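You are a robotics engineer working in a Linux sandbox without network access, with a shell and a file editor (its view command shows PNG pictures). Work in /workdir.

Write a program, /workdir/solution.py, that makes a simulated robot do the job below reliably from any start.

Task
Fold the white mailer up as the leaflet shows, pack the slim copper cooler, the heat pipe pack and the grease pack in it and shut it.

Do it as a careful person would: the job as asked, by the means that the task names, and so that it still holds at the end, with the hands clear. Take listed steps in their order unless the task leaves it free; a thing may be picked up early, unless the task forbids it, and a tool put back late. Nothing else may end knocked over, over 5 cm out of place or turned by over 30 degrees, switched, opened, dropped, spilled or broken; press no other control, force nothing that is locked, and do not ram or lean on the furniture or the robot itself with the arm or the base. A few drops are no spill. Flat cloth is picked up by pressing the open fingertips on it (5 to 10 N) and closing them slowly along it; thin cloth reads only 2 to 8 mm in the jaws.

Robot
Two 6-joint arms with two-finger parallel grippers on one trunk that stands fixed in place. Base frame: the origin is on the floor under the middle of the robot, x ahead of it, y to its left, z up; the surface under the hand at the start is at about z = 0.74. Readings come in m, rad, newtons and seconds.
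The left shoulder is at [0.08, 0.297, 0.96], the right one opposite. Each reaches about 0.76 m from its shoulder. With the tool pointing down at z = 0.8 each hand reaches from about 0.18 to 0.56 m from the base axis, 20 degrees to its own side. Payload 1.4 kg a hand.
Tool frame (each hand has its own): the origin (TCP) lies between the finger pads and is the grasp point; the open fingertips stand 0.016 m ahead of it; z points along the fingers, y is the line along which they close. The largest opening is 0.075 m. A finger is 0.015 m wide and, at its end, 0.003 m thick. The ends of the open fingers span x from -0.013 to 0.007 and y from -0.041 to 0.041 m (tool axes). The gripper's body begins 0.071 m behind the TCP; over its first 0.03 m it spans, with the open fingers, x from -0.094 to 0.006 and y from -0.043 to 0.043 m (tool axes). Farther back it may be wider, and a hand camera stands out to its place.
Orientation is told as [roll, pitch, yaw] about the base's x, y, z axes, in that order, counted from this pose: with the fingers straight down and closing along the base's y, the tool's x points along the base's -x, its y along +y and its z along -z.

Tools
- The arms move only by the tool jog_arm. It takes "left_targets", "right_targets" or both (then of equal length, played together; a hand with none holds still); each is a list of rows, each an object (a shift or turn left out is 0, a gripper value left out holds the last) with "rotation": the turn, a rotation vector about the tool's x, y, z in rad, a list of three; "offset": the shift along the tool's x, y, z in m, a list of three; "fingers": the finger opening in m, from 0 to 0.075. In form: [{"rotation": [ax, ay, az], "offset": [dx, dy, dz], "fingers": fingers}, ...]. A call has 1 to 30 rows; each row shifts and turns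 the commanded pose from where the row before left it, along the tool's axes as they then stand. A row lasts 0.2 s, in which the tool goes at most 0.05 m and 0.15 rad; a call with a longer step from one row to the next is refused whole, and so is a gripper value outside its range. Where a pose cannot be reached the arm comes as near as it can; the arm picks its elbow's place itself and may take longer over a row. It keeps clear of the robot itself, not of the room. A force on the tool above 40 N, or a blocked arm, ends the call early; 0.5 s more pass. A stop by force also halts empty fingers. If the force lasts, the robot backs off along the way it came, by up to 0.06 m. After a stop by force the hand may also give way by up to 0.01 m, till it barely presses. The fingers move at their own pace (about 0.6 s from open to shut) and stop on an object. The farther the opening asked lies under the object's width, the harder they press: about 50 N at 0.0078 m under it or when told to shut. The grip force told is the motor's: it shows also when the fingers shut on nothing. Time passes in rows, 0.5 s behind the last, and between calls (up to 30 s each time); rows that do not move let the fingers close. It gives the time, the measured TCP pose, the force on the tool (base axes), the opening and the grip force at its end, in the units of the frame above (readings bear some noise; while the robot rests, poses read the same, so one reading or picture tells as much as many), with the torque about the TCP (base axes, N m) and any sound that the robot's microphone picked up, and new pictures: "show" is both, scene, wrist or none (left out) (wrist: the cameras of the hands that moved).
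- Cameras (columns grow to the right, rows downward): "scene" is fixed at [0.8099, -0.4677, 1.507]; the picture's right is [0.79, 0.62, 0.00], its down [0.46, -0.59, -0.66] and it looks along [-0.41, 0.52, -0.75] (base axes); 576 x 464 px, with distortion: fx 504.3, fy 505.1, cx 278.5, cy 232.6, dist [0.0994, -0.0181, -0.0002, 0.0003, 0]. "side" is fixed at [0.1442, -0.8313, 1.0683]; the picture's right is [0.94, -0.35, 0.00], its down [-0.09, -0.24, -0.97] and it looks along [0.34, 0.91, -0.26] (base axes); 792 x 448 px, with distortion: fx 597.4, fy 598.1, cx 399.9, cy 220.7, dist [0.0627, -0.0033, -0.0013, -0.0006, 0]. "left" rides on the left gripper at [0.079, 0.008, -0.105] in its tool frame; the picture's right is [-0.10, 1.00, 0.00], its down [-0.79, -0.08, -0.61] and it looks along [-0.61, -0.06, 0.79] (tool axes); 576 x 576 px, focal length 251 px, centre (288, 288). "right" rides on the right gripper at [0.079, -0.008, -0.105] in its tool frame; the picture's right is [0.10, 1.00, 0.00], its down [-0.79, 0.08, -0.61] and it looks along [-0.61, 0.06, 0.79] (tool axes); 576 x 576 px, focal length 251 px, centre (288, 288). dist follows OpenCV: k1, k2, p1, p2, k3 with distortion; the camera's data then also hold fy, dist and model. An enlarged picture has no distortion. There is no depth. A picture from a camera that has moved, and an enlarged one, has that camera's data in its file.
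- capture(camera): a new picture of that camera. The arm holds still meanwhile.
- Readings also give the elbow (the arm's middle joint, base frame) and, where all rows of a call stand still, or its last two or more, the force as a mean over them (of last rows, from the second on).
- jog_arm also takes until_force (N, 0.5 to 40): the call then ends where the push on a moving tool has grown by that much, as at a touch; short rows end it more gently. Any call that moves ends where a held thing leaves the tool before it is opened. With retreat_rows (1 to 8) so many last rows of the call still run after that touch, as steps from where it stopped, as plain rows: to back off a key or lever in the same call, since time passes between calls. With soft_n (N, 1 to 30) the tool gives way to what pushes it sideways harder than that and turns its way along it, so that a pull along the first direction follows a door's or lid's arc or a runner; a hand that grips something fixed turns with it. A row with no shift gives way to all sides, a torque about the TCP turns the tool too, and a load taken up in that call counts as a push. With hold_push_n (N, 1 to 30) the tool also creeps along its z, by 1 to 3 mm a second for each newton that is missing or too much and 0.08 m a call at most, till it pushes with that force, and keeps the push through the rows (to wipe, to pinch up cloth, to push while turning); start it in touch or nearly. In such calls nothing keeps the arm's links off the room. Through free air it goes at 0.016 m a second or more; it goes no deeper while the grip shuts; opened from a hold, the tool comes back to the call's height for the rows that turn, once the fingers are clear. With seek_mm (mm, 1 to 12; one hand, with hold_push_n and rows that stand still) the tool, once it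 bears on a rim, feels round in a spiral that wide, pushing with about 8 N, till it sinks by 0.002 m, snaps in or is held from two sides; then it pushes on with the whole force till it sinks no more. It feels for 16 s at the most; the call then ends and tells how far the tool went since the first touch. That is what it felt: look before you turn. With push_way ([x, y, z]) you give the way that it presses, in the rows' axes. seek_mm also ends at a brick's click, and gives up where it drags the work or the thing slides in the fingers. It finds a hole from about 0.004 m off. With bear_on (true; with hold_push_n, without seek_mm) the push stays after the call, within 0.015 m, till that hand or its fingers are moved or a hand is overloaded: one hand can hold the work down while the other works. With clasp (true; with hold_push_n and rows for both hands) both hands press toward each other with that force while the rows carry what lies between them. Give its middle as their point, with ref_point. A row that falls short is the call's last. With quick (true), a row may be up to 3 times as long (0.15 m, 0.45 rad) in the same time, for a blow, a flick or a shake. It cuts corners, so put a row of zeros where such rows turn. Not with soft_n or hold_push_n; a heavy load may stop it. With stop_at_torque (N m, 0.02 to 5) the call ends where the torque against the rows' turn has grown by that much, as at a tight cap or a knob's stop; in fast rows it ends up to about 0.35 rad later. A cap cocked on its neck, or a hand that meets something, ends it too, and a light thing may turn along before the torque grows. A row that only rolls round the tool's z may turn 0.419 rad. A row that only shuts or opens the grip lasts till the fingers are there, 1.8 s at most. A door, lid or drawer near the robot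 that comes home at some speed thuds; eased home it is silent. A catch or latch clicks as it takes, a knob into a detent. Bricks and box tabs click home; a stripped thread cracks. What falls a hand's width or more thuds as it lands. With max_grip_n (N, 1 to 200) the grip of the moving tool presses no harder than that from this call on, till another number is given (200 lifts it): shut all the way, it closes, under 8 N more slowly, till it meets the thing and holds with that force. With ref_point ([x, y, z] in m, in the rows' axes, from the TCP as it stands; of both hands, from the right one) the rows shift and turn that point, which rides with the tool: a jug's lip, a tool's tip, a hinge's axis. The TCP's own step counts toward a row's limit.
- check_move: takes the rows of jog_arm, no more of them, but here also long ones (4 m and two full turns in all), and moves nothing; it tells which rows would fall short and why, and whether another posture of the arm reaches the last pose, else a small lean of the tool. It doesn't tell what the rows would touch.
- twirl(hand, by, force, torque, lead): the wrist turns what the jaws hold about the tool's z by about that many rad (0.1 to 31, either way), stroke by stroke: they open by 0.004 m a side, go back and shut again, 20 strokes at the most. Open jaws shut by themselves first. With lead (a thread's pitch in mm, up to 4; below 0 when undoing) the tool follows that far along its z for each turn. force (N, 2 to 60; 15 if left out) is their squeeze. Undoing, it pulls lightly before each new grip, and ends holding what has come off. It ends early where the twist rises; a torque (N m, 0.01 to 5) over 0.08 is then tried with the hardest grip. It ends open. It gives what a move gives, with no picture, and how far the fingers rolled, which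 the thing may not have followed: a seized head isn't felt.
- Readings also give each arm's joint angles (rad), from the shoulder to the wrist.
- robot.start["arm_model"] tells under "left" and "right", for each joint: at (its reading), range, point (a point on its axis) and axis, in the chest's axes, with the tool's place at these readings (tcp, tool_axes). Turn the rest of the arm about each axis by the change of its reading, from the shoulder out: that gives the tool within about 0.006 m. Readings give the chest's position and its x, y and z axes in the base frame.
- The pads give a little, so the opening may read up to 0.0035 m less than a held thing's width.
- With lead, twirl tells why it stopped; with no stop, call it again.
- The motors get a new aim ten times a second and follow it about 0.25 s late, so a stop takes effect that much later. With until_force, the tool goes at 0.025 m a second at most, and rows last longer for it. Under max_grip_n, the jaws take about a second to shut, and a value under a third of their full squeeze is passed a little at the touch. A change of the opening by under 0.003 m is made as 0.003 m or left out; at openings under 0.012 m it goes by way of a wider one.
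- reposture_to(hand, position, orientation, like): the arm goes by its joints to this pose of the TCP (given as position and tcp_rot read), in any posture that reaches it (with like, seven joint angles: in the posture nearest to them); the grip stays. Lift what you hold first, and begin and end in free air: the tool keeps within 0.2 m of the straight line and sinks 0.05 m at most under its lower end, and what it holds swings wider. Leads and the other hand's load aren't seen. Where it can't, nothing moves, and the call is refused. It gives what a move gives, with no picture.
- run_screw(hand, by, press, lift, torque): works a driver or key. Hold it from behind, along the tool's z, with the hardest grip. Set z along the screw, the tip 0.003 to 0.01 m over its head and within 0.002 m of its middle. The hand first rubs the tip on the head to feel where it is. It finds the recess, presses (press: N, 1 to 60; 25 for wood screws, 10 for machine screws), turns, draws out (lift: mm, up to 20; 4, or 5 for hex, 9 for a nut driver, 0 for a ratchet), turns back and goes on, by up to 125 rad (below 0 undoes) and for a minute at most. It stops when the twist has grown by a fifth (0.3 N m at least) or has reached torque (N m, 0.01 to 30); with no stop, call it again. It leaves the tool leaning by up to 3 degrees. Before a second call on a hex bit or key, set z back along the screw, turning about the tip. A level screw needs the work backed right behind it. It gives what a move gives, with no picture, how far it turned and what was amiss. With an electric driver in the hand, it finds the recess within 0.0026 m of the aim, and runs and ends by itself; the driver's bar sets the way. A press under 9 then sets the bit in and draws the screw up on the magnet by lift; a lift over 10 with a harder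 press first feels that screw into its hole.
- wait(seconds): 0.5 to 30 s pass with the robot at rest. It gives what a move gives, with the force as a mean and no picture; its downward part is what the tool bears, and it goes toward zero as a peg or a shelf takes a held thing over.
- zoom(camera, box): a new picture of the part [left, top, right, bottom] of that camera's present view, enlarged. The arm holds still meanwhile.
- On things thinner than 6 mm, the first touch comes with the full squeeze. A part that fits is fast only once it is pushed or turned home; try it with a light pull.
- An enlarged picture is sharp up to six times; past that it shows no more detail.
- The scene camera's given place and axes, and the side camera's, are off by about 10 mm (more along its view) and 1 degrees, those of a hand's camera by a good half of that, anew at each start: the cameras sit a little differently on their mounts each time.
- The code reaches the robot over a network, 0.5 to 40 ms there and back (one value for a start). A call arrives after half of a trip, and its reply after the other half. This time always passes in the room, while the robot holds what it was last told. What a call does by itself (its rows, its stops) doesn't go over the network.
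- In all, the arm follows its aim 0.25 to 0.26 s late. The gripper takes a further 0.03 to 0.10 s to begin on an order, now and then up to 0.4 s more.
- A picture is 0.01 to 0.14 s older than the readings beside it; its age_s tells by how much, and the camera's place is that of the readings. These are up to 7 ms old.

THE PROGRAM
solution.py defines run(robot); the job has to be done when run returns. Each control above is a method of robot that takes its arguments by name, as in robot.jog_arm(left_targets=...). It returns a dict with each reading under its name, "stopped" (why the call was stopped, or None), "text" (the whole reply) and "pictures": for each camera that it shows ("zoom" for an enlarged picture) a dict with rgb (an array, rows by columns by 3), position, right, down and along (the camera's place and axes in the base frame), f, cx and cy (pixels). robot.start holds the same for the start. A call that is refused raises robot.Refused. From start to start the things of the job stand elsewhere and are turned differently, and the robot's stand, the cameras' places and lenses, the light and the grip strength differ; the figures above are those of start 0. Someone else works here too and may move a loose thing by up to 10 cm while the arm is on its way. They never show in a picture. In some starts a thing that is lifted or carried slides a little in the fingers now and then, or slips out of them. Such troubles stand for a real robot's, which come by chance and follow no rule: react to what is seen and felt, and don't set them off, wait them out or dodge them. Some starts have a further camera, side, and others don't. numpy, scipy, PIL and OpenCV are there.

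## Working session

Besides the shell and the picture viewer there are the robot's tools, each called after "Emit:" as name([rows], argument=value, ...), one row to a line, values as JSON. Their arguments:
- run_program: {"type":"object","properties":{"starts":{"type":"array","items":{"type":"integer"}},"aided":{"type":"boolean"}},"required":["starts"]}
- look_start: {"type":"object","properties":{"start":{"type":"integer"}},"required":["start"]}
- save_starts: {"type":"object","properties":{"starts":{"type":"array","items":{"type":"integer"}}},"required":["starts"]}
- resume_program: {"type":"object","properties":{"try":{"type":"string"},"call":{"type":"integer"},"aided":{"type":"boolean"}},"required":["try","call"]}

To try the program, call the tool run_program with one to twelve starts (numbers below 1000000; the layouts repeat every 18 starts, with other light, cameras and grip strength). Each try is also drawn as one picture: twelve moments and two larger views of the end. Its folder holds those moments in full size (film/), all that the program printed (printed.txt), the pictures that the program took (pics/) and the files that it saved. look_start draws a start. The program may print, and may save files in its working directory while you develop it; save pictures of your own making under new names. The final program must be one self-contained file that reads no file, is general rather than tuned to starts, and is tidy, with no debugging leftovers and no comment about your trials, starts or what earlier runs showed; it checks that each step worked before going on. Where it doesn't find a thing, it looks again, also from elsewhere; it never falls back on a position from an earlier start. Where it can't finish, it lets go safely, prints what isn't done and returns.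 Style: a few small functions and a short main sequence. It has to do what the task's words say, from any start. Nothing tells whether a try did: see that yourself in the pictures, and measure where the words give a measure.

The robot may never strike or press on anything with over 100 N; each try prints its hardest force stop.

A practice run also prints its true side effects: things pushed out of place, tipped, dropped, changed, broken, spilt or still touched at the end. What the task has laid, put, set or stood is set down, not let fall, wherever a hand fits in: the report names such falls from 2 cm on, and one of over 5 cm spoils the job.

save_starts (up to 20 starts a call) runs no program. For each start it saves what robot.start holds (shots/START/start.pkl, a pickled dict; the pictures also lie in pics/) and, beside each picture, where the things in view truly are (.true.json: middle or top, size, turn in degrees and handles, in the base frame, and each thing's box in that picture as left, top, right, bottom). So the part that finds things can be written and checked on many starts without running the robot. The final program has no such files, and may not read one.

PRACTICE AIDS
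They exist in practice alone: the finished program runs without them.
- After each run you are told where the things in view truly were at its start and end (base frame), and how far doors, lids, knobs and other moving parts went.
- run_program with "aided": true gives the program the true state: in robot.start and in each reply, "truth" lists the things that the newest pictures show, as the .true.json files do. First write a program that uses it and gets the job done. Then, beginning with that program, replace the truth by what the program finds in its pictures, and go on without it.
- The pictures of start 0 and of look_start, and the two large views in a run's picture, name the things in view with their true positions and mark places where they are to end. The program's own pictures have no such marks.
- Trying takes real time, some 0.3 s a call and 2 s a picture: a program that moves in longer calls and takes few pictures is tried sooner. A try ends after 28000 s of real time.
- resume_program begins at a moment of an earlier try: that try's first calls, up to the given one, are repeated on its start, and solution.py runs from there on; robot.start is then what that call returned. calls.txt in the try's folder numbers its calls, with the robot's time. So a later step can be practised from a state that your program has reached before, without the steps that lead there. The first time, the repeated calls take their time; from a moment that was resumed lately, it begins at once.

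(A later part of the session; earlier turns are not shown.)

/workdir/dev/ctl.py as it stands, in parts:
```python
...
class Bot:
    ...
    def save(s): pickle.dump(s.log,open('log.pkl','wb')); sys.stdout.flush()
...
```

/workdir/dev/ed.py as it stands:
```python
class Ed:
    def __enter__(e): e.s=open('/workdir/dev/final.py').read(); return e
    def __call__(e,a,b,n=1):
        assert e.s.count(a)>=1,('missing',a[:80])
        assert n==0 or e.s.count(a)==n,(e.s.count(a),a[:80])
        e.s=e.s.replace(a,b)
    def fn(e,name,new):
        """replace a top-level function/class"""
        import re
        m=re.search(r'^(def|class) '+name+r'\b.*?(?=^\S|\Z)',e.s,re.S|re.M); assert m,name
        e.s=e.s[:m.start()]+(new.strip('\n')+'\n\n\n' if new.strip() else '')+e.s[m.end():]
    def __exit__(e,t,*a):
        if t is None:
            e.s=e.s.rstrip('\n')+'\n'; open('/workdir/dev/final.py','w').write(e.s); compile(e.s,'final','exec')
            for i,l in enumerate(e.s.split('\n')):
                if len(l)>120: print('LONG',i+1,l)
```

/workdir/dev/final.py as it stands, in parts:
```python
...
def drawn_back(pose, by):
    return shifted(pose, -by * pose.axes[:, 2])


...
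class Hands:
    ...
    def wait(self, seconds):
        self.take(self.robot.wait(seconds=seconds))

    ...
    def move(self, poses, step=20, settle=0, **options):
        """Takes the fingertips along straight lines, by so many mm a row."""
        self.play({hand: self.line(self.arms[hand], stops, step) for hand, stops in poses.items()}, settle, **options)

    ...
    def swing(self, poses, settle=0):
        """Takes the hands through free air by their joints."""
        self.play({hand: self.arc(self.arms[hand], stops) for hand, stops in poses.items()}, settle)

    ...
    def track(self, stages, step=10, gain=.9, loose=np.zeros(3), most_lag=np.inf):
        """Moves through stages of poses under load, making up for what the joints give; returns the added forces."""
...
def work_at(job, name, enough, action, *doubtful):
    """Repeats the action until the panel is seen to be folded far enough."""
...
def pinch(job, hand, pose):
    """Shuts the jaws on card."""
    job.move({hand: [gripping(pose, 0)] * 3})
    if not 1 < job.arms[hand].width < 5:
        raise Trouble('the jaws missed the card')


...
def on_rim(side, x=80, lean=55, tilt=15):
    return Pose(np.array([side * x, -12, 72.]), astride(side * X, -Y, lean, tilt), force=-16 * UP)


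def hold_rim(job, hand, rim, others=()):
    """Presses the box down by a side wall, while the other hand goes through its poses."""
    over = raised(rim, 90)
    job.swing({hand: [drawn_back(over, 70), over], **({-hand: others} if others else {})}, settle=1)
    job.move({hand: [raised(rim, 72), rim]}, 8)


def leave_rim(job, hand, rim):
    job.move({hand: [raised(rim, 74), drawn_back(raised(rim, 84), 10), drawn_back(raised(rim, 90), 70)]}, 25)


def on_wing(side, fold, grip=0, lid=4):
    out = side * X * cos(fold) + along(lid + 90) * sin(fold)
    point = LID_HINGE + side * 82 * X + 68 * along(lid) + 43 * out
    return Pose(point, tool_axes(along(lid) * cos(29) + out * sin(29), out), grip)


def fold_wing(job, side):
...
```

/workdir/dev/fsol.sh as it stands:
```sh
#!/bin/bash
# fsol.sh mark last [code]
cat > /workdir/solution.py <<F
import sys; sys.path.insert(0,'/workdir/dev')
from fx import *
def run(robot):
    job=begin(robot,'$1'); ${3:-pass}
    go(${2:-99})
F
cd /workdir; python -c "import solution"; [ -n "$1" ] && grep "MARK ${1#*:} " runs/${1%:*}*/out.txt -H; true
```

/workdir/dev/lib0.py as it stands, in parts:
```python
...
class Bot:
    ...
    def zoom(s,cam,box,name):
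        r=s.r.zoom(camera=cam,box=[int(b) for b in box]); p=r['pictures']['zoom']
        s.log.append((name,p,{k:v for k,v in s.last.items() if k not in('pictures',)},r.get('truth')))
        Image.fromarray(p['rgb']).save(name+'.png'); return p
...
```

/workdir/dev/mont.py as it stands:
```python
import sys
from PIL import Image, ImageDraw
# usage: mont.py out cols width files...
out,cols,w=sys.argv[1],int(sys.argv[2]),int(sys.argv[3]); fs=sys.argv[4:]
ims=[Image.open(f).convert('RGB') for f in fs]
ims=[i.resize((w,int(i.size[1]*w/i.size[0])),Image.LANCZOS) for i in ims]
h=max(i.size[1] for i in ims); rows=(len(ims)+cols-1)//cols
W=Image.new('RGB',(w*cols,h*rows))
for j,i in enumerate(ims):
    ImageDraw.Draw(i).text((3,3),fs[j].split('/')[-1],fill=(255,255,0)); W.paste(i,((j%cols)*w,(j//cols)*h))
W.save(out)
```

View /workdir/pics/m.png

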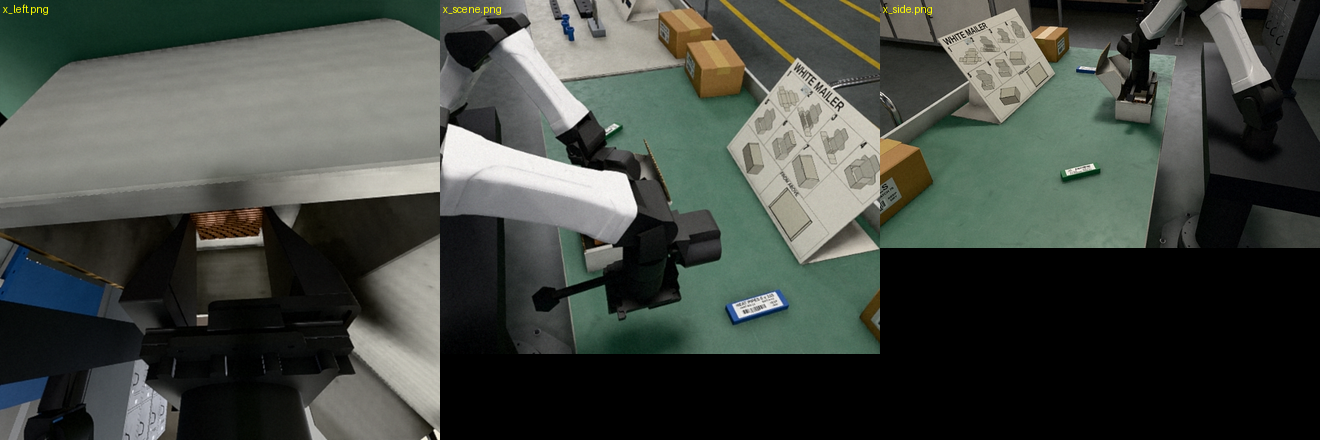

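```bash
cd /workdir/dev; sed -n '/MARK 16/,$p' ../runs/116_start1016/out.txt | cut -c1-132; grep -v check ../runs/115_start1016/calls.txt | awk '$1>1020 && $1<1200 {printf "%s %s %s;", $1,$2,substr($4,1,1)}'; ls ../runs/115_start1016/film; ls ../runs/115_start1016/pics | grep png | tail -52 | tr '\n' ' '
```

```text
--- MARK 16 call 1062 t 1049 F 16 cpu 92 (pack the grease pack)
     L [-88. -12.  72.] e [-0.4 -3.1 -4.7] F [-2.  2. 21.] w 0.0 M [-170.   50.   60.] rot [-1.9 -0.4  0.2] hold_rim:1492>
     R [-20. 131. 202.] e [-2.7  0.1 -0.7] F [ 9. -8. -2.] w 5.3 M [ 20. -40.  70.] rot [-0.1  0.2 -0.1] tuck_in:1577>
     R [-20. 102. 199.] e [-1.4  0.8 -0.4] F [-7.  9.  2.] w 8.5 M [-140.  -70.  130.] rot [0.2 0.2 0.1] tuck_in:1580>
     R [-20.  87. 200.] e [-2.4  1.2  0.9] F [-7.  9.  3.] w 13.3 M [-100.  -70.  130.] rot [0.4 0.4 0.2] tuck_in:1580>
     R [-20.  72. 197.] e [-1.9  3.1  3.1] F [-6.  8.  4.] w 18.3 M [-90. -80. 100.] rot [0.7 0.7 0.2] tuck_in:1580>
     R [-20.  51. 194.] e [-1.8  0.7  1.5] F [-6.  8.  3.] w 27.1 M [-110.  -70.  150.] rot [0.7 0.5 0.1] tuck_in:1580>
     R [-20.  31. 188.] e [-2. -1.  1.] F [-5.  7.  4.] w 38.1 M [-160.  -80.  140.] rot [0.2 0.7 0.1] tuck_in:1580>
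     R [-20.  14. 178.] e [-1.4 -3.4 -1.2] F [-5.  6.  4.] w 43.0 M [-180.  -60.  160.] rot [-0.4  0.4  0.7] tuck_in:1580>
     R [-20.   3. 170.] e [-1.3 -2.9 -0.2] F [-5.  5.  3.] w 43.0 M [-220.  -70.  110.] rot [-0.4  0.2  0.4] tuck_in:1580>
     R [-20.  -7. 161.] e [-1.1 -2.6  0.5] F [-6.  4.  4.] w 40.0 M [-220.  -90.  100.] rot [-0.5  0.4  0.3] tuck_in:1580>
     R [-20. -15. 151.] e [ 0.1 -1.1  1.9] F [-5.  4.  4.] w 37.0 M [-200. -130.  140.] rot [-0.4  0.7  0.1] tuck_in:1580>
     R [-20. -20. 145.] e [ 0.4 -3.9 -1.4] F [-3.  1.  5.] w 37.0 M [-220. -100.  160.] rot [-0.7  0.4  0.1] tuck_in:1580>
     R [-20. -24. 138.] e [ 0.8 -2.8 -1.3] F [-0. -1.  8.] w 37.0 M [-230. -110.  120.] rot [-0.8  0.6  0.1] tuck_in:1580>
     R [-20. -27. 131.] e [ 0.5 -2.5 -1.8] F [ 1. -2.  8.] w 37.0 M [-210.  -90.  140.] rot [-0.8  0.6  0.3] tuck_in:1580>
     R [-20. -30. 125.] e [ 0.7 -3.2 -2.9] F [-1. -1.  7.] w 37.0 M [-230.  -70.  110.] rot [-1.   0.4  0.4] tuck_in:1580>
     R [-20. -32. 119.] e [ 1.3 -0.3 -1.3] F [ 0. -2.  7.] w 36.9 M [-150.  -90.  130.] rot [-0.3  0.7 -0. ] tuck_in:1580>
     R [-20. -34. 114.] e [ 2.1  0.3 -0.8] F [ 0. -1.  7.] w 36.9 M [-130. -100.   80.] rot [ 0.   0.6 -0. ] tuck_in:1580>
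     R [-20. -37. 107.] e [1.7 0.4 0.3] F [-0. -2.  8.] w 37.0 M [ -70. -100.  130.] rot [0.4 0.6 0.1] tuck_in:1580>
     R [-20. -40. 100.] e [ 2.1  1.5 -0.4] F [-1. -1.  9.] w 37.9 M [  10. -110.   80.] rot [ 0.5  0.5 -0.1] tuck_in:1580>
     R [-20. -41.  93.] e [2.7 2.  1.1] F [ 1. -2. 10.] w 41.5 M [  10. -110.  140.] rot [ 0.4  0.1 -0.2] tuck_in:1580>
     R [-20. -44.  86.] e [2.4 2.  1.8] F [-0. -2. 10.] w 41.5 M [   0. -170.  150.] rot [ 0.5  0.1 -0.2] tuck_in:1580>
     R [-20. -45.  79.] e [ 2.5  0.5 -0.6] F [-0. -2.  9.] w 45.9 M [  40. -170.   70.] rot [0.5 0.1 0. ] tuck_in:1580>
     R [-20. -47.  72.] e [ 3.2 -1.5 -1.7] F [-0. -2.  8.] w 49.2 M [ 140. -200.   80.] rot [ 0.2 -0.2  0. ] tuck_in:1580>
     R [-20. -17.  96.] e [ 1.7  9.5 -0.2] F [-6.  8. -2.] w 61.1 M [280.  40. -60.] rot [ 2.5  0.7 -1. ] tuck_in:1582>
     R [-20. -18.  92.] e [ 4.9 -7.6 -9.2] F [ 5. -3.  2.] w 70.2 M [300.  -0.  50.] rot [-0.8 -0.9  0.5] tuck_in:1582>
     R [-20. -20.  84.] e [ 6.3 -6.  -5.3] F [ 6. -5.  2.] w 70.1 M [270.  20. -50.] rot [-0.2 -1.1  0.4] tuck_in:1582>
     L [-133.  -22.  143.] e [ 4.   2.2 -2.4] F [ 2. -1. -5.] w 0.0 M [90. 80. 70.] rot [-0.5  0.   0.1] leave_rim:1496>
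     R [-20. -21.  70.] e [ 7.5 -5.2 -3.1] F [ 0. -2. 17.] w 69.8 M [ 390. -200.    0.] rot [-0.5 -1.4 -0. ] action:1592>
     R [-20. -21. 222.] e [ 2.9 -0.4 -2.7] F [-1. -1. -4.] w 70.1 M [ 60. 120. -50.] rot [ 0.5 -0.7  0.6] action:1594>
 n29 t=1116 inspect at [  3.1 353.8  -5.3] err [ 0.1 -9.2  0.7] L=92/86 c=160
--- MARK 17 call 1142 t 1116 F 22 cpu 99 (shut the lid)
DONE
1022 1018.6 j;1024 1020.0 j;1026 1021.2 j;1028 1022.3 j;1030 1023.5 j;1032 1024.6 j;1034 1025.7 j;1036 1026.9 j;1038 1028.0 j;1040 1029.2 j;1042 1030.2 j;1044 1031.1 j;1046 1032.1 j;1048 1033.0 j;1050 1035.0 j;1052 1036.9 j;1054 1040.4 j;1056 1042.4 j;1058 1044.7 j;1060 1048.1 j;1061 1049.1 w;1062 1049.1 c;1063 1049.2 c;1065 1051.4 j;1066 1052.4 w;1067 1052.4 c;1068 1052.5 c;1070 1056.5 j;1071 1057.5 w;1072 1057.5 c;1073 1057.5 c;1075 1068.0 j;1077 1068.8 j;1079 1071.2 j;1081 1072.7 j;1083 1073.4 j;1085 1075.0 j;1087 1076.1 j;1089 1077.2 j;1091 1079.2 j;1093 1081.1 j;1095 1085.3 j;1097 1087.2 j;1099 1090.0 j;1101 1093.3 j;1102 1094.3 w;1103 1094.3 c;1104 1094.4 c;1106 1096.6 j;1107 1097.6 w;1108 1097.6 c;1109 1097.7 c;1111 1101.7 j;1112 1102.7 w;1113 1102.7 c;1114 1102.8 c;1116 1114.1 j;1118 1114.8 j;1120 1117.2 j;1122 1118.7 j;1124 1119.4 j;1126 1121.0 j;1128 1122.1 j;1130 1123.3 j;1132 1125.2 j;1134 1127.2 j;1136 1131.6 j;1138 1133.5 j;1140 1136.5 j;1142 1139.8 j;1143 1140.8 w;1144 1140.8 c;1145 1140.9 c;1147 1143.1 j;1148 1144.1 w;1149 1144.1 c;1150 1144.2 c;1152 1148.2 j;1153 1149.2 w;1154 1149.2 c;1155 1149.3 c;1157 1159.5 j;1159 1160.2 j;1161 1162.5 j;1163 1164.1 j;1165 1164.8 j;1167 1166.4 j;1169 1167.5 j;1171 1168.7 j;1173 1170.6 j;1175 1172.6 j;1177 1177.1 j;1179 1179.0 j;1181 1182.0 j;1183 1185.3 j;1184 1186.3 w;1185 1186.4 c;1186 1186.4 c;1188 1188.6 j;1189 1189.6 w;1190 1189.7 c;1191 1189.7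 c;1193 1193.7 j;1194 1194.7 w;1195 1194.7 c;1196 1194.8 c;1198 1204.9 j;00_0s.png
01_40s.png
02_96s.png
03_137s.png
04_228s.png
05_313s.png
06_486s.png
07_673s.png
08_840s.png
09_982s.png
10_1210s.png
11_1368s.png
551_right.png 552_left.png 557_right.png 558_left.png 586_right.png 587_left.png 591_right.png 592_left.png 616_right.png 617_left.png 621_right.png 622_left.png 677_right.png 682_right.png 723_right.png 724_left.png 728_right.png 729_left.png 741_left.png 746_left.png 787_right.png 788_left.png 792_right.png 793_left.png 797_right.png 798_left.png 830_right.png 831_left.png 835_right.png 836_left.png 840_right.png 841_left.png 873_right.png 874_left.png 878_right.png 879_left.png 883_right.png 884_left.png 912_right.png 913_left.png 917_right.png 918_left.png 922_right.png 923_left.png 931_left.png 960_right.png 961_left.png 965_right.png 966_left.png 970_right.png 971_left.png 979_right.png 
```

```bash
cd /workdir/dev; grep -v check ../runs/115_start1016/calls.txt | awk '$1>985 && $1<1026 {printf "%s %s %s;", $1,$2,substr($4,1,1)}';  cat > ../solution.py <<'E'
import numpy as np
from PIL import Image
def run(robot):
    s=robot.start
    print({k:np.round(s[k],3).tolist() for k in('left_position','left_ft_force','right_position','right_ft_force','right_grip_width')},s.get('stopped'))
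    T={}
    for cam in ('scene','side','left','right'):
        try: r=robot.capture(camera=cam)
        except Exception as e: continue
        c=r['pictures'][cam]; T.update({t['name']:t for t in r.get('truth',[])})
        if cam in('scene','side'):
            d=np.array([.38,0,.83])-c['position']; z=d@c['along']; u,v,k=c['cx']+c['f']*(d@c['right'])/z,c['cy']+c['f']*(d@c['down'])/z,c['f']*.16/z; H,W=c['rgb'].shape[:2]
            c=robot.zoom(camera=cam,box=[int(max(0,u-k)),int(max(0,v-k)),int(min(W,u+k)),int(min(H,v+k))])['pictures']['zoom']
        Image.fromarray(c['rgb']).save(f'x_{cam}.png')
    print([(t['name'][13:],t['centre'],t.get('now',t.get('yaw'))) for t in T.values() if t['name']=='white mailer' or 'lid' in t['name'] or 'flap' in t['name']])
E
```

```text
987 985.6 j;989 987.0 j;991 988.1 j;993 989.0 j;995 991.0 j;997 993.7 j;999 996.9 j;1000 997.9 w;1001 997.9 c;1002 998.0 c;1004 1000.2 j;1005 1001.2 w;1006 1001.2 c;1007 1001.2 c;1009 1005.2 j;1010 1006.3 w;1011 1006.3 c;1012 1006.3 c;1014 1013.3 j;1016 1014.0 j;1018 1016.3 j;1020 1017.9 j;1022 1018.6 j;1024 1020.0 j;
```

Emit:
resume_program(try="115_start1016", call=1048, aided=true)

```text
start 1016: the program ran to its end; ended at 1034 s after 6 calls; force stops 0; side effects: parcel lid is still touched; parcel left roll is still touched; picture: runs/118_start1016/film.png
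truly, at the start (base frame, m): white mailer middle [0.442, -0.104, 0.741], turned -73.0 degrees; slim copper cooler middle [0.593, 0.163, 0.748], turned 162.0 degrees; white mailer inside top [0.446, -0.103, 0.743], turned -73.0 degrees; heat pipe pack middle [0.656, -0.367, 0.748], turned -22.0 degrees; grease pack middle [0.594, 0.268, 0.748], turned -129.0 degrees; white mailer front wall middle [0.356, -0.131, 0.741], turned to 0.0 degrees (shut 90.0, open 0.0); white mailer left front ear middle [0.322, -0.021, 0.741], turned to -0.0 degrees (shut 90.0, open 0.0); white mailer right front ear middle [0.391, -0.24, 0.741], turned to -0.0 degrees (shut 90.0, open 0.0); white mailer left outer wall middle [0.404, 0.018, 0.741], turned to -0.0 degrees (shut 90.0, open 0.0); white mailer right outer wall middle [0.48, -0.225, 0.741], turned to -0.0 degrees (shut 90.0, open 0.0); white mailer left wall top middle [0.392, 0.054, 0.741], turned to 0.0 degrees (shut 90.0, open 0.0); white mailer right wall top middle [0.491, -0.261, 0.741], turned to 0.0 degrees (shut 90.0, open 0.0); white mailer back wall middle [0.528, -0.077, 0.741], turned to -0.0 degrees (shut 90.0, open 0.0); white mailer left inner wall middle [0.381, 0.089, 0.741], turned to 0.0 degrees (shut 90.0, open 0.0); white mailer left back ear middle [0.492, 0.033, 0.741], turned to 0.0 degrees (shut 90.0, open 0.0); white mailer right inner wall middle [0.502, -0.296, 0.741], turned to 0.0 degrees (shut 90.0, open 0.0)
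truly, at the end (base frame, m): white mailer middle [0.395, -0.006, 0.741], turned -78.0 degrees; heat pipe pack middle [0.377, -0.013, 0.767], turned 105.0 degrees; grease pack middle [0.382, -0.01, 0.783], turned 104.0 degrees; white mailer left wall top middle [0.376, 0.083, 0.809], turned to 94.2 degrees (shut 90.0, open 0.0); white mailer left lid wing middle [0.377, 0.074, 0.81], turned to 91.1 degrees (shut 90.0, open 0.0); white mailer tuck flap middle [0.331, -0.019, 0.839], turned to 58.3 degrees (shut 90.0, open 0.0); white mailer left outer wall middle [0.375, 0.086, 0.776], turned to 89.6 degrees (shut 90.0, open 0.0); white mailer left inner wall middle [0.377, 0.079, 0.776], turned to 86.2 degrees (shut 90.0, open 0.0); white mailer left front ear middle [0.345, 0.076, 0.774], turned to 89.5 degrees (shut 90.0, open 0.0); white mailer lid middle [0.405, -0.004, 0.833], turned to 67.9 degrees (shut 90.0, open 0.0); white mailer front wall middle [0.339, -0.017, 0.775], turned to 89.4 degrees (shut 90.0, open 0.0); white mailer back wall middle [0.452, 0.006, 0.776], turned to 87.2 degrees (shut 90.0, open 0.0); white mailer right lid wing middle [0.411, -0.086, 0.81], turned to 89.0 degrees (shut 90.0, open 0.0); white mailer right wall top middle [0.413, -0.094, 0.809], turned to 92.9 degrees (shut 90.0, open 0.0); white mailer right front ear middle [0.382, -0.1, 0.774], turned to 89.5 degrees (shut 90.0, open 0.0); white mailer right inner wall middle [0.413, -0.09, 0.776], turned to 86.5 degrees (shut 90.0, open 0.0)
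truly, parts that move: white mailer front wall turns from 90 (shut) to 0 (open) degrees: 0 at the start, 0 to 158.8 on the way, 89.4 at the end; white mailer left front ear turns from 90 (shut) to 0 (open) degrees: -0 at the start, -70.3 to 149 on the way, 89.5 at the end; white mailer right front ear turns from 90 (shut) to 0 (open) degrees: -0 at the start, -70.3 to 150.7 on the way, 89.5 at the end; white mailer left outer wall turns from 90 (shut) to 0 (open) degrees: -0 at the start, -0.1 to 90.4 on the way, 89.6 at the end; white mailer right outer wall turns from 90 (shut) to 0 (open) degrees: -0 at the start, -0 to 90.4 on the way, 89.6 at the end; white mailer left wall top turns from 90 (shut) to 0 (open) degrees: 0 at the start, -0.1 to 99.1 on the way, 94.2 at the end; white mailer right wall top turns from 90 (shut) to 0 (open) degrees: 0 at the start, -0.3 to 98.1 on the way, 92.9 at the end; white mailer back wall turns from 90 (shut) to 0 (open) degrees: -0 at the start, -0 to 90.3 on the way, 87.2 at the end
{'left_position': [0.356, 0.086, 0.826], 'left_ft_force': [1.2, -0.3, 18.6], 'right_position': [0.334, 0.01, 0.88], 'right_ft_force': [-5.7, 0.9, 8.3], 'right_grip_width': 0.036} None
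[('', [0.395, -0.006, 0.741], -78.0), ('left lid wing', [0.377, 0.074, 0.81], 91.1), ('tuck flap', [0.331, -0.019, 0.839], 58.3), ('lid', [0.405, -0.004, 0.833], 67.9), ('right lid wing', [0.411, -0.086, 0.81], 89.0)]
```

```bash
cd /workdir/dev; python mont.py /workdir/pics/m.png 4 340 ../runs/118_start1016/x_*.png
```

```text
(no output)
```

View /workdir/pics/m.png

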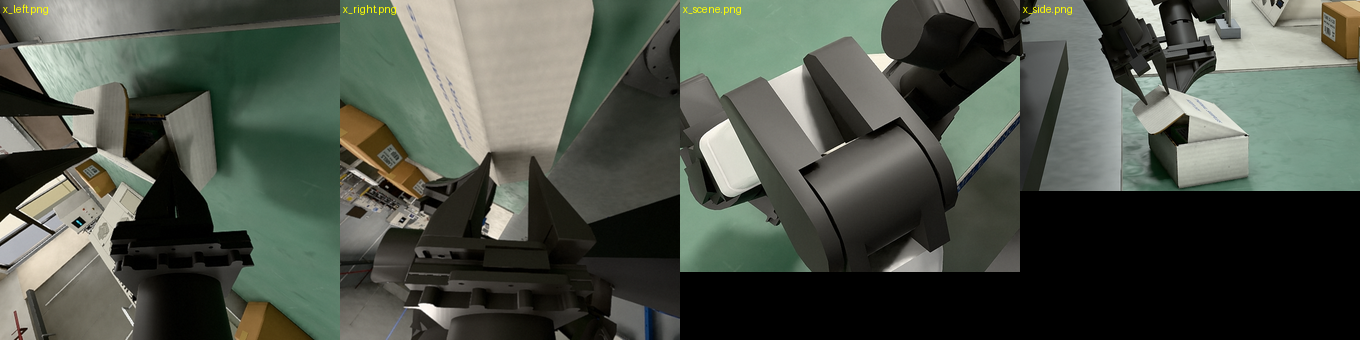

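Emit:
resume_program(try="115_start1016", call=1038, aided=true)

```text
start 1016: the program ran to its end; ended at 1029 s after 6 calls; force stops 0; side effects: parcel flap is still touched; parcel left roll is still touched; picture: runs/119_start1016/film.png
truly, at the start (base frame, m): white mailer middle [0.442, -0.104, 0.741], turned -73.0 degrees; slim copper cooler middle [0.593, 0.163, 0.748], turned 162.0 degrees; white mailer inside top [0.446, -0.103, 0.743], turned -73.0 degrees; heat pipe pack middle [0.656, -0.367, 0.748], turned -22.0 degrees; grease pack middle [0.594, 0.268, 0.748], turned -129.0 degrees; white mailer front wall middle [0.356, -0.131, 0.741], turned to 0.0 degrees (shut 90.0, open 0.0); white mailer left front ear middle [0.322, -0.021, 0.741], turned to -0.0 degrees (shut 90.0, open 0.0); white mailer right front ear middle [0.391, -0.24, 0.741], turned to -0.0 degrees (shut 90.0, open 0.0); white mailer left outer wall middle [0.404, 0.018, 0.741], turned to -0.0 degrees (shut 90.0, open 0.0); white mailer right outer wall middle [0.48, -0.225, 0.741], turned to -0.0 degrees (shut 90.0, open 0.0); white mailer left wall top middle [0.392, 0.054, 0.741], turned to 0.0 degrees (shut 90.0, open 0.0); white mailer right wall top middle [0.491, -0.261, 0.741], turned to 0.0 degrees (shut 90.0, open 0.0); white mailer back wall middle [0.528, -0.077, 0.741], turned to -0.0 degrees (shut 90.0, open 0.0); white mailer left inner wall middle [0.381, 0.089, 0.741], turned to 0.0 degrees (shut 90.0, open 0.0); white mailer left back ear middle [0.492, 0.033, 0.741], turned to 0.0 degrees (shut 90.0, open 0.0); white mailer right inner wall middle [0.502, -0.296, 0.741], turned to 0.0 degrees (shut 90.0, open 0.0)
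truly, at the end (base frame, m): white mailer middle [0.374, -0.005, 0.741], turned -91.0 degrees; slim copper cooler middle [0.372, -0.005, 0.751], turned 90.0 degrees; heat pipe pack middle [0.354, -0.008, 0.767], turned 92.0 degrees; grease pack middle [0.359, -0.006, 0.783], turned 91.0 degrees; white mailer left wall top middle [0.374, 0.084, 0.809], turned to 94.1 degrees (shut 90.0, open 0.0); white mailer tuck flap middle [0.37, -0.005, 0.901], turned to 97.3 degrees (shut 90.0, open 0.0); white mailer left lid wing middle [0.39, 0.077, 0.854], turned to 91.1 degrees (shut 90.0, open 0.0); white mailer left outer wall middle [0.374, 0.088, 0.776], turned to 90.4 degrees (shut 90.0, open 0.0); white mailer left inner wall middle [0.374, 0.082, 0.775], turned to 86.3 degrees (shut 90.0, open 0.0); white mailer left front ear middle [0.343, 0.085, 0.774], turned to 90.0 degrees (shut 90.0, open 0.0); white mailer lid middle [0.414, -0.005, 0.862], turned to 17.6 degrees (shut 90.0, open 0.0); white mailer front wall middle [0.317, -0.004, 0.775], turned to 89.4 degrees (shut 90.0, open 0.0); white mailer right lid wing middle [0.389, -0.087, 0.854], turned to 89.0 degrees (shut 90.0, open 0.0); white mailer back wall middle [0.43, -0.005, 0.776], turned to 89.9 degrees (shut 90.0, open 0.0); white mailer right wall top middle [0.373, -0.095, 0.809], turned to 92.9 degrees (shut 90.0, open 0.0); white mailer right inner wall middle [0.373, -0.091, 0.776], turned to 86.5 degrees (shut 90.0, open 0.0)
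truly, parts that move: white mailer front wall turns from 90 (shut) to 0 (open) degrees: 0 at the start, 0 to 158.8 on the way, 89.4 at the end; white mailer left front ear turns from 90 (shut) to 0 (open) degrees: -0 at the start, -70.3 to 149 on the way, 90 at the end; white mailer right front ear turns from 90 (shut) to 0 (open) degrees: -0 at the start, -70.3 to 150.7 on the way, 89.5 at the end; white mailer left outer wall turns from 90 (shut) to 0 (open) degrees: -0 at the start, -0.1 to 90.4 on the way, 90.4 at the end; white mailer right outer wall turns from 90 (shut) to 0 (open) degrees: -0 at the start, -0 to 90.4 on the way, 89.6 at the end; white mailer left wall top turns from 90 (shut) to 0 (open) degrees: 0 at the start, -0.1 to 99.1 on the way, 94.1 at the end; white mailer right wall top turns from 90 (shut) to 0 (open) degrees: 0 at the start, -0.3 to 98.1 on the way, 92.9 at the end; white mailer back wall turns from 90 (shut) to 0 (open) degrees: -0 at the start, -0 to 90.3 on the way, 89.9 at the end
{'left_position': [0.354, 0.092, 0.826], 'left_ft_force': [0.8, 3.1, 21.4], 'right_position': [0.37, 0.017, 0.93], 'right_ft_force': [5.2, 6.6, 3.6], 'right_grip_width': 0.04} None
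[('', [0.374, -0.005, 0.741], -91.0), ('tuck flap', [0.37, -0.005, 0.901], 97.3), ('left lid wing', [0.39, 0.077, 0.854], 91.1), ('lid', [0.414, -0.005, 0.862], 17.6), ('right lid wing', [0.389, -0.087, 0.854], 89.0)]
```

Emit:
resume_program(try="115_start1016", call=1046, aided=true)

```text
start 1016: the program ran to its end; ended at 1033 s after 6 calls; force stops 0; side effects: parcel lid is still touched; parcel flap is still touched; parcel left roll is still touched; picture: runs/120_start1016/film.png
truly, at the start (base frame, m): white mailer middle [0.442, -0.104, 0.741], turned -73.0 degrees; slim copper cooler middle [0.593, 0.163, 0.748], turned 162.0 degrees; white mailer inside top [0.446, -0.103, 0.743], turned -73.0 degrees; heat pipe pack middle [0.656, -0.367, 0.748], turned -22.0 degrees; grease pack middle [0.594, 0.268, 0.748], turned -129.0 degrees; white mailer front wall middle [0.356, -0.131, 0.741], turned to 0.0 degrees (shut 90.0, open 0.0); white mailer left front ear middle [0.322, -0.021, 0.741], turned to -0.0 degrees (shut 90.0, open 0.0); white mailer right front ear middle [0.391, -0.24, 0.741], turned to -0.0 degrees (shut 90.0, open 0.0); white mailer left outer wall middle [0.404, 0.018, 0.741], turned to -0.0 degrees (shut 90.0, open 0.0); white mailer right outer wall middle [0.48, -0.225, 0.741], turned to -0.0 degrees (shut 90.0, open 0.0); white mailer left wall top middle [0.392, 0.054, 0.741], turned to 0.0 degrees (shut 90.0, open 0.0); white mailer right wall top middle [0.491, -0.261, 0.741], turned to 0.0 degrees (shut 90.0, open 0.0); white mailer back wall middle [0.528, -0.077, 0.741], turned to -0.0 degrees (shut 90.0, open 0.0); white mailer left inner wall middle [0.381, 0.089, 0.741], turned to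 0.0 degrees (shut 90.0, open 0.0); white mailer left back ear middle [0.492, 0.033, 0.741], turned to 0.0 degrees (shut 90.0, open 0.0); white mailer right inner wall middle [0.502, -0.296, 0.741], turned to 0.0 degrees (shut 90.0, open 0.0)
truly, at the end (base frame, m): white mailer middle [0.374, -0.005, 0.741], turned -91.0 degrees; slim copper cooler middle [0.372, -0.005, 0.751], turned 90.0 degrees; heat pipe pack middle [0.354, -0.008, 0.767], turned 92.0 degrees; grease pack middle [0.359, -0.006, 0.783], turned 91.0 degrees; white mailer left wall top middle [0.374, 0.084, 0.809], turned to 94.1 degrees (shut 90.0, open 0.0); white mailer tuck flap middle [0.357, -0.005, 0.888], turned to 94.2 degrees (shut 90.0, open 0.0); white mailer left lid wing middle [0.388, 0.077, 0.845], turned to 91.1 degrees (shut 90.0, open 0.0); white mailer left outer wall middle [0.374, 0.088, 0.776], turned to 90.4 degrees (shut 90.0, open 0.0); white mailer left inner wall middle [0.374, 0.082, 0.775], turned to 86.3 degrees (shut 90.0, open 0.0); white mailer left front ear middle [0.343, 0.085, 0.774], turned to 90.0 degrees (shut 90.0, open 0.0); white mailer lid middle [0.409, -0.005, 0.857], turned to 34.3 degrees (shut 90.0, open 0.0); white mailer front wall middle [0.317, -0.004, 0.775], turned to 89.4 degrees (shut 90.0, open 0.0); white mailer right lid wing middle [0.386, -0.087, 0.845], turned to 89.0 degrees (shut 90.0, open 0.0); white mailer back wall middle [0.433, -0.005, 0.776], turned to 85.1 degrees (shut 90.0, open 0.0); white mailer right wall top middle [0.373, -0.095, 0.809], turned to 92.9 degrees (shut 90.0, open 0.0); white mailer right inner wall middle [0.373, -0.091, 0.776], turned to 86.5 degrees (shut 90.0, open 0.0)
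truly, parts that move: white mailer front wall turns from 90 (shut) to 0 (open) degrees: 0 at the start, 0 to 89.4 on the way, 89.4 at the end; white mailer left front ear turns from 90 (shut) to 0 (open) degrees: -0 at the start, -0 to 90 on the way, 90 at the end; white mailer right front ear turns from 90 (shut) to 0 (open) degrees: -0 at the start, -0 to -0 on the way, -0 at the end; white mailer left outer wall turns from 90 (shut) to 0 (open) degrees: -0 at the start, -0 to 90.4 on the way, 90.4 at the end; white mailer right outer wall turns from 90 (shut) to 0 (open) degrees: -0 at the start, -0 to -0 on the way, -0 at the end; white mailer left wall top turns from 90 (shut) to 0 (open) degrees: 0 at the start, 0 to 94.1 on the way, 94.1 at the end; white mailer right wall top turns from 90 (shut) to 0 (open) degrees: 0 at the start, 0 to 92.9 on the way, 92.9 at the end; white mailer back wall turns from 90 (shut) to 0 (open) degrees: -0 at the start, -0 to 89.9 on the way, 85.1 at the end
{'left_position': [0.355, 0.092, 0.826], 'left_ft_force': [1.1, 3.1, 21.2], 'right_position': [0.353, 0.018, 0.913], 'right_ft_force': [-4.4, -0.4, 16.8], 'right_grip_width': 0.037} None
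[('', [0.374, -0.005, 0.741], -91.0), ('tuck flap', [0.357, -0.005, 0.888], 94.2), ('left lid wing', [0.388, 0.077, 0.845], 91.1), ('lid', [0.409, -0.005, 0.857], 34.3), ('right lid wing', [0.386, -0.087, 0.845], 89.0)]
```

```bash
cd /workdir/dev; python mont.py /workdir/pics/m.png 3 400 ../runs/119_start1016/x_{left,right,side}.png ../runs/120_start1016/x_{left,right,side}.png
```

```text
(no output)
```

View /workdir/pics/m.png

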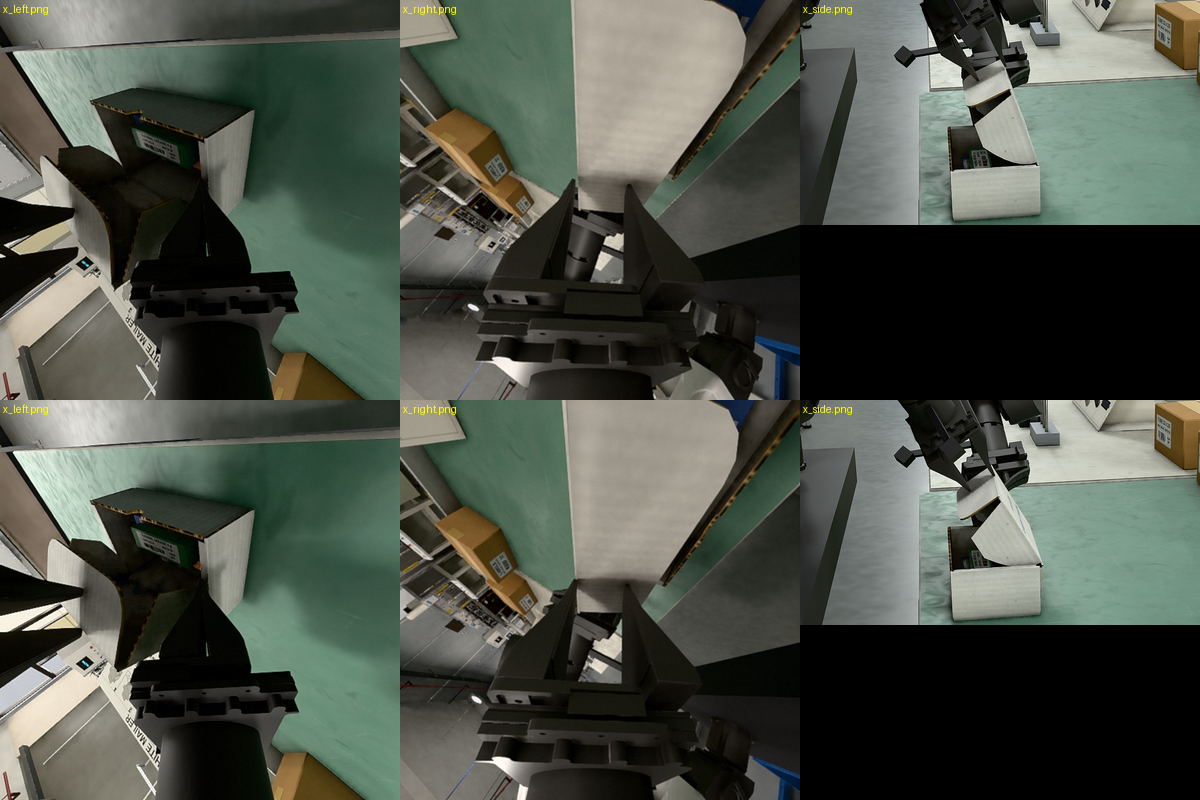

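```bash
cd /workdir/dev; sed -n '/MARK 10/,/MARK 12/p' ../runs/116_start1016/out.txt | cut -c1-140; for r in ../runs/11[136]_*; do echo -n "${r#*/runs/} "; sed -n '/MARK 10/,/MARK 12/p' $r/out.txt | grep -o "w[+-]=[0-9]*/[0-9]*" | tr '\n' ' '; done
```

```text
--- MARK 10 call 755 t 729 F 24 cpu 68 (fold the left side)
     L [-80. -12.  72.] e [-0.1 -7.  -7.6] F [-2.  2. 19.] w 0.0 M [-100.   70.   50.] rot [-1.2 -0.7 -0.4] hold_rim:1492>
     R [147.  52. 177.] e [ 0.8 -1.9 -5.2] F [ 1.  1. -4.] w 36.0 M [140.  70.  90.] rot [-0.8 -0.2 -0.2] action:1510>
     R [125.  55. 137.] e [-0.1 -0.7  0.2] F [1. 2. 4.] w 36.0 M [-150.   20.  110.] rot [-0.3 -0.  -0. ] action:1511>
     R [125.  55. 137.] e [ 0.5 -1.6 -0.7] F [1. 2. 6.] w 2.1 M [-50. 100. 110.] rot [-0.6 -0.2 -0.5] pinch:1319>
     R [ 42.  38. 136.] e [ 6.6 -3.6  0.1] F [ 9. -9. -3.] w 2.1 M [ 90.  40. 180.] rot [-2.2 -0.1  4.2] action:1513>
     R [ 80.  11. 134.] e [ 3.5 -2.4 -0.2] F [-5.  5.  1.] w 2.1 M [ -90.  160. -190.] rot [-0.2 -0.2 -0.5] action:1515>
     R [ 80. -16. 176.] e [ 2.1 -1.6  0.3] F [ 1.  1. -5.] w 30.1 M [ 30. 130. 140.] rot [ 0.  -0.   0.2] action:1516>
     L [-135.  -30.  129.] e [-0.6  0.1 -2.7] F [ 3. -1. -5.] w 0.0 M [ 60.  90. 120.] rot [-0.4  0.   0.1] leave_rim:1496>
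 n19 t=780 inspect at [ -0.  365.4  -2.3] err [-1.  -9.6  0.7] Fl=-9/-8 i+=98/90 t+=81/90 w+=89/87 c=92
--- MARK 11 call 797 t 780 F 20 cpu 71 (fold the right wing)
     R [ 80. -12.  72.] e [ 0.5 -6.4 -8. ] F [-0.  1. 19.] w 0.0 M [-130. -100.  -10.] rot [-0.5 -0.   0.5] hold_rim:1492>
     L [-147.   50.  177.] e [ 0.5  1.9 -1.3] F [2. 7. 1.] w 36.0 M [-160. -110.   60.] rot [-0.2  0.   0.1] action:1510>
     L [-125.   54.  137.] e [ 0.6  0.4 -1.3] F [-1.  2.  3.] w 36.0 M [-150.  -80.  -70.] rot [-0.8  0.2  0. ] action:1511>
     L [-125.   54.  137.] e [ 1.2 -0.9 -1.9] F [-2. -1.  5.] w 2.1 M [ -20.  -60. -170.] rot [-1.1  0.2  0.2] pinch:1319>
     L [-42.  38. 136.] e [-0.9 -2.6 -0.5] F [-8. -7.  0.] w 2.1 M [  90.   10. -240.] rot [-0.9  0.2 -0.7] action:1513>
     L [-80.  11. 134.] e [-0.6 -0.6 -0.8] F [5. 4. 2.] w 2.1 M [-70. -90. 190.] rot [-0.8 -0.1  0.6] action:1515>
     L [-80. -16. 176.] e [ 1.1 -1.5 -5.1] F [-3. -0. -4.] w 30.1 M [ -10. -120. -160.] rot [-0.6 -0.  -0.1] action:1516>
     R [135. -30. 129.] e [ 3.8 -0.8  0.4] F [-2. -1. -5.] w 0.0 M [ 70. -60. -80.] rot [0.2 0.1 0.5] leave_rim:1496>
 n20 t=832 inspect at [  0.9 365.3  -2.5] err [-0.1 -9.7  0.5] i+=86/90 t+=93/90 w-=92/91 c=100
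--- MARK 12 call 839 t 832 F 19 cpu 75 (fold the left wing)
111_start19 w+=91/89 w-=89/88 111_start20 w+=90/88 w-=92/91 111_start24 w+=90/89 w-=92/91 111_start26 w+=90/89 w-=92/90 111_start28 w+=90/90 w-=91/90 111_start30 w+=90/93 w-=90/89 111_start33 111_start34 w+=89/87 w-=92/90 113_start21 w+=90/89 w-=91/91 113_start23 w+=90/88 w-=91/89 113_start25 w+=88/89 w-=91/89 113_start27 w+=90/89 w-=91/90 113_start29 w+=90/95 w-=91/89 113_start32 w+=90/89 w-=90/90 113_start33 w+=91/88 w-=92/91 113_start35 w+=90/88 w-=90/90 116_start1009 w+=91/90 w-=90/90 116_start1011 116_start1016 w+=89/87 w-=92/91 
```

```bash
cd /workdir/dev; python - <<'E'
from ed import Ed
with Ed() as e:
    e.fn('fold_wing','''def fold_wing(job, side):
    """Folds a wing of the lid to a little past its right angle, so that it will clear the side wall."""
    def action():
        fold, rim = max(0, job.mailer[name]), on_rim(-side)
        start, free = on_wing(side, fold, 36, job.mailer['lid']), on_wing(side, 95, 30)
        hold_rim(job, -side, rim, [drawn_back(start, 110), drawn_back(start, 45)])
        job.move({side: [drawn_back(start, 45)]}, settle=1)
        job.move({side: [start]}, 12)
        pinch(job, side, start)
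        job.move({side: [on_wing(side, now) for now in np.linspace(fold, 150, 15)]}, 14)
        job.track([{side: [on_wing(side, now)]} for now in (158, 162, 162)])
        job.wait(4)
        job.move({side: [on_wing(side, now) for now in np.linspace(162, 95, 7)]}, 20)
        job.move({side: [free, free, drawn_back(free, 50)]}, 25)
        job.mailer[name], job.mailer['lid'], job.mailer['flap'] = 93, 2, -6
        job.swing({side: [drawn_back(on_wing(side, 20, 30), 110)]})
        leave_rim(job, -side, rim)

    name = 'wing', side
    work_at(job, name, 70, action)
''')
E
grep -n "for now in (158" final.py; ./fsol.sh "116_start1016:10" 12 "S.verbose=True; S.spy=['action:1515']"
```

```text
1516:        job.track([{side: [on_wing(side, now)]} for now in (158, 162, 162)])
runs/116_start1016/out.txt:--- MARK 10 call 755 t 729 F 24 cpu 68 (fold the left side)
```

Emit:
resume_program(try="116_start1016", call=755, aided=true)

```text
start 1016: the program ran to its end; ended at 835 s after 94 calls; force stops 0; side effects: none; picture: runs/121_start1016/film.png
truly, at the start (base frame, m): white mailer middle [0.442, -0.104, 0.741], turned -73.0 degrees; slim copper cooler middle [0.593, 0.163, 0.748], turned 162.0 degrees; white mailer inside top [0.446, -0.103, 0.743], turned -73.0 degrees; heat pipe pack middle [0.656, -0.367, 0.748], turned -22.0 degrees; grease pack middle [0.594, 0.268, 0.748], turned -129.0 degrees; white mailer front wall middle [0.356, -0.131, 0.741], turned to 0.0 degrees (shut 90.0, open 0.0); white mailer left front ear middle [0.322, -0.021, 0.741], turned to -0.0 degrees (shut 90.0, open 0.0); white mailer right front ear middle [0.391, -0.24, 0.741], turned to -0.0 degrees (shut 90.0, open 0.0); white mailer left outer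 wall middle [0.404, 0.018, 0.741], turned to -0.0 degrees (shut 90.0, open 0.0); white mailer right outer wall middle [0.48, -0.225, 0.741], turned to -0.0 degrees (shut 90.0, open 0.0); white mailer left wall top middle [0.392, 0.054, 0.741], turned to 0.0 degrees (shut 90.0, open 0.0); white mailer right wall top middle [0.491, -0.261, 0.741], turned to 0.0 degrees (shut 90.0, open 0.0); white mailer back wall middle [0.528, -0.077, 0.741], turned to -0.0 degrees (shut 90.0, open 0.0); white mailer left inner wall middle [0.381, 0.089, 0.741], turned to 0.0 degrees (shut 90.0, open 0.0); white mailer left back ear middle [0.492, 0.033, 0.741], turned to 0.0 degrees (shut 90.0, open 0.0); white mailer right inner wall middle [0.502, -0.296, 0.741], turned to 0.0 degrees (shut 90.0, open 0.0)
truly, at the end (base frame, m): white mailer middle [0.374, 0.001, 0.741], turned -92.0 degrees; slim copper cooler middle [0.436, 0.398, 0.748], turned 179.0 degrees; white mailer inside top [0.378, 0.001, 0.743], turned -92.0 degrees; heat pipe pack middle [0.656, -0.367, 0.748], turned -22.0 degrees; grease pack middle [0.594, 0.268, 0.748], turned -129.0 degrees; white mailer left lid wing middle [0.407, 0.081, 0.864], turned to 92.8 degrees (shut 90.0, open 0.0); white mailer right lid wing middle [0.401, -0.082, 0.864], turned to 90.9 degrees (shut 90.0, open 0.0); white mailer tuck flap middle [0.433, -0.001, 0.949], turned to -10.3 degrees (shut 90.0, open 0.0); white mailer left wall top middle [0.377, 0.091, 0.809], turned to 93.4 degrees (shut 90.0, open 0.0); white mailer right wall top middle [0.371, -0.089, 0.809], turned to 93.5 degrees (shut 90.0, open 0.0); white mailer lid middle [0.429, -0.001, 0.864], turned to 1.0 degrees (shut 90.0, open 0.0); white mailer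 left front ear middle [0.346, 0.092, 0.774], turned to 89.5 degrees (shut 90.0, open 0.0); white mailer left outer wall middle [0.377, 0.094, 0.776], turned to 89.6 degrees (shut 90.0, open 0.0); white mailer right front ear middle [0.34, -0.088, 0.774], turned to 89.5 degrees (shut 90.0, open 0.0); white mailer left inner wall middle [0.376, 0.087, 0.776], turned to 86.0 degrees (shut 90.0, open 0.0); white mailer right outer wall middle [0.371, -0.093, 0.776], turned to 89.6 degrees (shut 90.0, open 0.0)
truly, parts that move: white mailer front wall turns from 90 (shut) to 0 (open) degrees: 0 at the start, 0 to 157.9 on the way, 90.5 at the end; white mailer left front ear turns from 90 (shut) to 0 (open) degrees: -0 at the start, -67.6 to 150.1 on the way, 89.5 at the end; white mailer right front ear turns from 90 (shut) to 0 (open) degrees: -0 at the start, -67.6 to 150.1 on the way, 89.5 at the end; white mailer left outer wall turns from 90 (shut) to 0 (open) degrees: -0 at the start, -0.3 to 90.4 on the way, 89.6 at the end; white mailer right outer wall turns from 90 (shut) to 0 (open) degrees: -0 at the start, -0.1 to 90.4 on the way, 89.6 at the end; white mailer left wall top turns from 90 (shut) to 0 (open) degrees: 0 at the start, -0.2 to 99.4 on the way, 93.4 at the end; white mailer right wall top turns from 90 (shut) to 0 (open) degrees: 0 at the start, -0.1 to 98.2 on the way, 93.5 at the end; white mailer back wall turns from 90 (shut) to 0 (open) degrees: -0 at the start, -0 to 89.9 on the way, 89.9 at the end
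```

```bash
cd /workdir/dev; cut -c1-140 ../runs/121_start1016/out.txt
```

```text
     L [-80. -12.  72.] e [-0.  -8.2 -8. ] F [-2.  1. 20.] w 0.0 M [-80.  80.  60.] rot [-1.5 -0.2 -0.5] hold_rim:1493>
     R [147.  52. 177.] e [ 0.6 -1.  -4.6] F [ 0.  4. -2.] w 36.0 M [160. -70.   0.] rot [-0.6 -0.1 -0.1] action:1512>
     R [125.  55. 137.] e [ 0.5 -1.   1.2] F [1. 1. 3.] w 36.0 M [-100.   40.   80.] rot [ 0.  -0.1  0.1] action:1513>
     R [125.  55. 137.] e [ 0.6 -2.8  0.6] F [ 2. -1.  6.] w 2.1 M [-60.  20. 130.] rot [-0.5 -0.  -0.5] pinch:1320>
     R [ 45.  33. 136.] e [ 3.3 -3.5  1.3] F [ 9. -8. -1.] w 1.9 M [ 20. 140. 250.] rot [-0.8 -0.2  0.7] action:1515>
  >> e01 Fl=-19 L=4 fe-=90 w+=148 w-=-4 | [ -0. 375.  -2.] action:1515>
     R [ 42.  38. 136.] e [ 5.1 -4.2  1.4] F [ 9. -7. -0.] w 1.9 M [ 110. -150.  180.] rot [-1.8  0.   4.4] action:1516>
     R [ 41.  41. 136.] e [ 5.  -4.3  1. ] F [ 6. -7. -0.] w 2.1 M [  80. -520.  150.] rot [-2.8  0.2  7.7] action:1516>
     R [ 41.  41. 136.] e [ 4.3 -3.2  1.3] F [ 3. -5.  2.] w 2.1 M [-100. -540.  100.] rot [-2.9  0.4  7.5] action:1516>
     R [ 78.  12. 134.] e [ 2.4 -2.4  1.1] F [-6.  3.  3.] w 1.9 M [ -50.  160. -210.] rot [-0.6 -0.2 -0.5] action:1518>
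     R [ 76. -16. 176.] e [ 1.4 -1.4 -1.4] F [ 2. -0. -3.] w 30.0 M [-10.  80. 130.] rot [0.3 0.5 0.2] action:1519>
     L [-135.  -30.  129.] e [ 1.3  0.2 -4.5] F [ 1.  0. -5.] w 0.0 M [ 70. 100. 120.] rot [-0.1  0.2  0.1] leave_rim:1497>
 n02 t=780 inspect at [ -1.2 366.1  -2.5] err [-1.2 -8.9  0.5] Fl=-9/-7 L=1/4 i+=98/90 t+=81/90 w+=91/89 w-=-1/1 c=94
--- MARK 11 call 802 t 780 F 20 cpu 4 (fold the right wing)
     R [ 80. -12.  72.] e [-0.2 -4.9 -7.9] F [ 1.  1. 19.] w 0.0 M [-130. -100.  -30.] rot [-0.4  0.   0.5] hold_rim:1493>
     L [-147.   51.  177.] e [ 1.7 -1.  -3.9] F [-0. -1. -4.] w 36.0 M [110.  40.  80.] rot [-0.4  0.3 -0.1] action:1512>
     L [-125.   54.  137.] e [ 2.2 -1.9 -2.7] F [-1.  0.  4.] w 36.0 M [-100.  -40. -110.] rot [-0.7  0.3  0.1] action:1513>
     L [-125.   54.  137.] e [ 2.3 -1.5 -2.6] F [-1. -1.  4.] w 2.1 M [ -80.  -60. -120.] rot [-0.7  0.3  0.2] pinch:1320>
     L [-45.  33. 136.] e [-1.3 -2.8 -2.6] F [-8. -8.  0.] w 1.9 M [  60. -110. -260.] rot [-1.1 -0.  -0.6] action:1515>
  >> e03 Fl=-23 L=3 fe+=90 i+=86 t+=94 w-=150 | [ -0. 375.  -3.] action:1515>
     L [-42.  38. 136.] e [-1.9 -3.  -1.4] F [-9. -9.  0.] w 2.1 M [ 110. -230. -480.] rot [-1.4  0.5 -1.3] action:1516>
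     L [-41.  41. 136.] e [-3.5 -7.   1.3] F [-10. -10.  -0.] w 2.1 M [  90.  -80. -670.] rot [-2.5  1.3 -2.9] action:1516>
     L [-41.  41. 136.] e [-2.8 -5.7  1.6] F [-12. -12.  -1.] w 2.2 M [-100. -270. -550.] rot [-2.2  1.2 -2.4] action:1516>
     L [-78.  12. 134.] e [-1.8 -2.5 -1.3] F [5. 4. 4.] w 2.1 M [-120. -160.  210.] rot [-1.   0.   0.9] action:1518>
     L [-76. -16. 176.] e [ 3.2 -0.2 -1.5] F [-1.  1. -5.] w 30.1 M [  20. -130. -110.] rot [-0.2 -0.4 -0.3] action:1519>
     R [135. -30. 129.] e [ 1.2 -0.1 -1.7] F [-2.  0. -5.] w 0.0 M [  70.  -90. -120.] rot [0.  0.  0.4] leave_rim:1497>
 n04 t=835 inspect at [ -1.4 363.8  -1.6] err [ -0.4 -10.2   0.4] Fl=-10/-9 w-=93/93 c=100
--- MARK 12 call 849 t 835 F 19 cpu 8 (fold the left wing)
DONE
```

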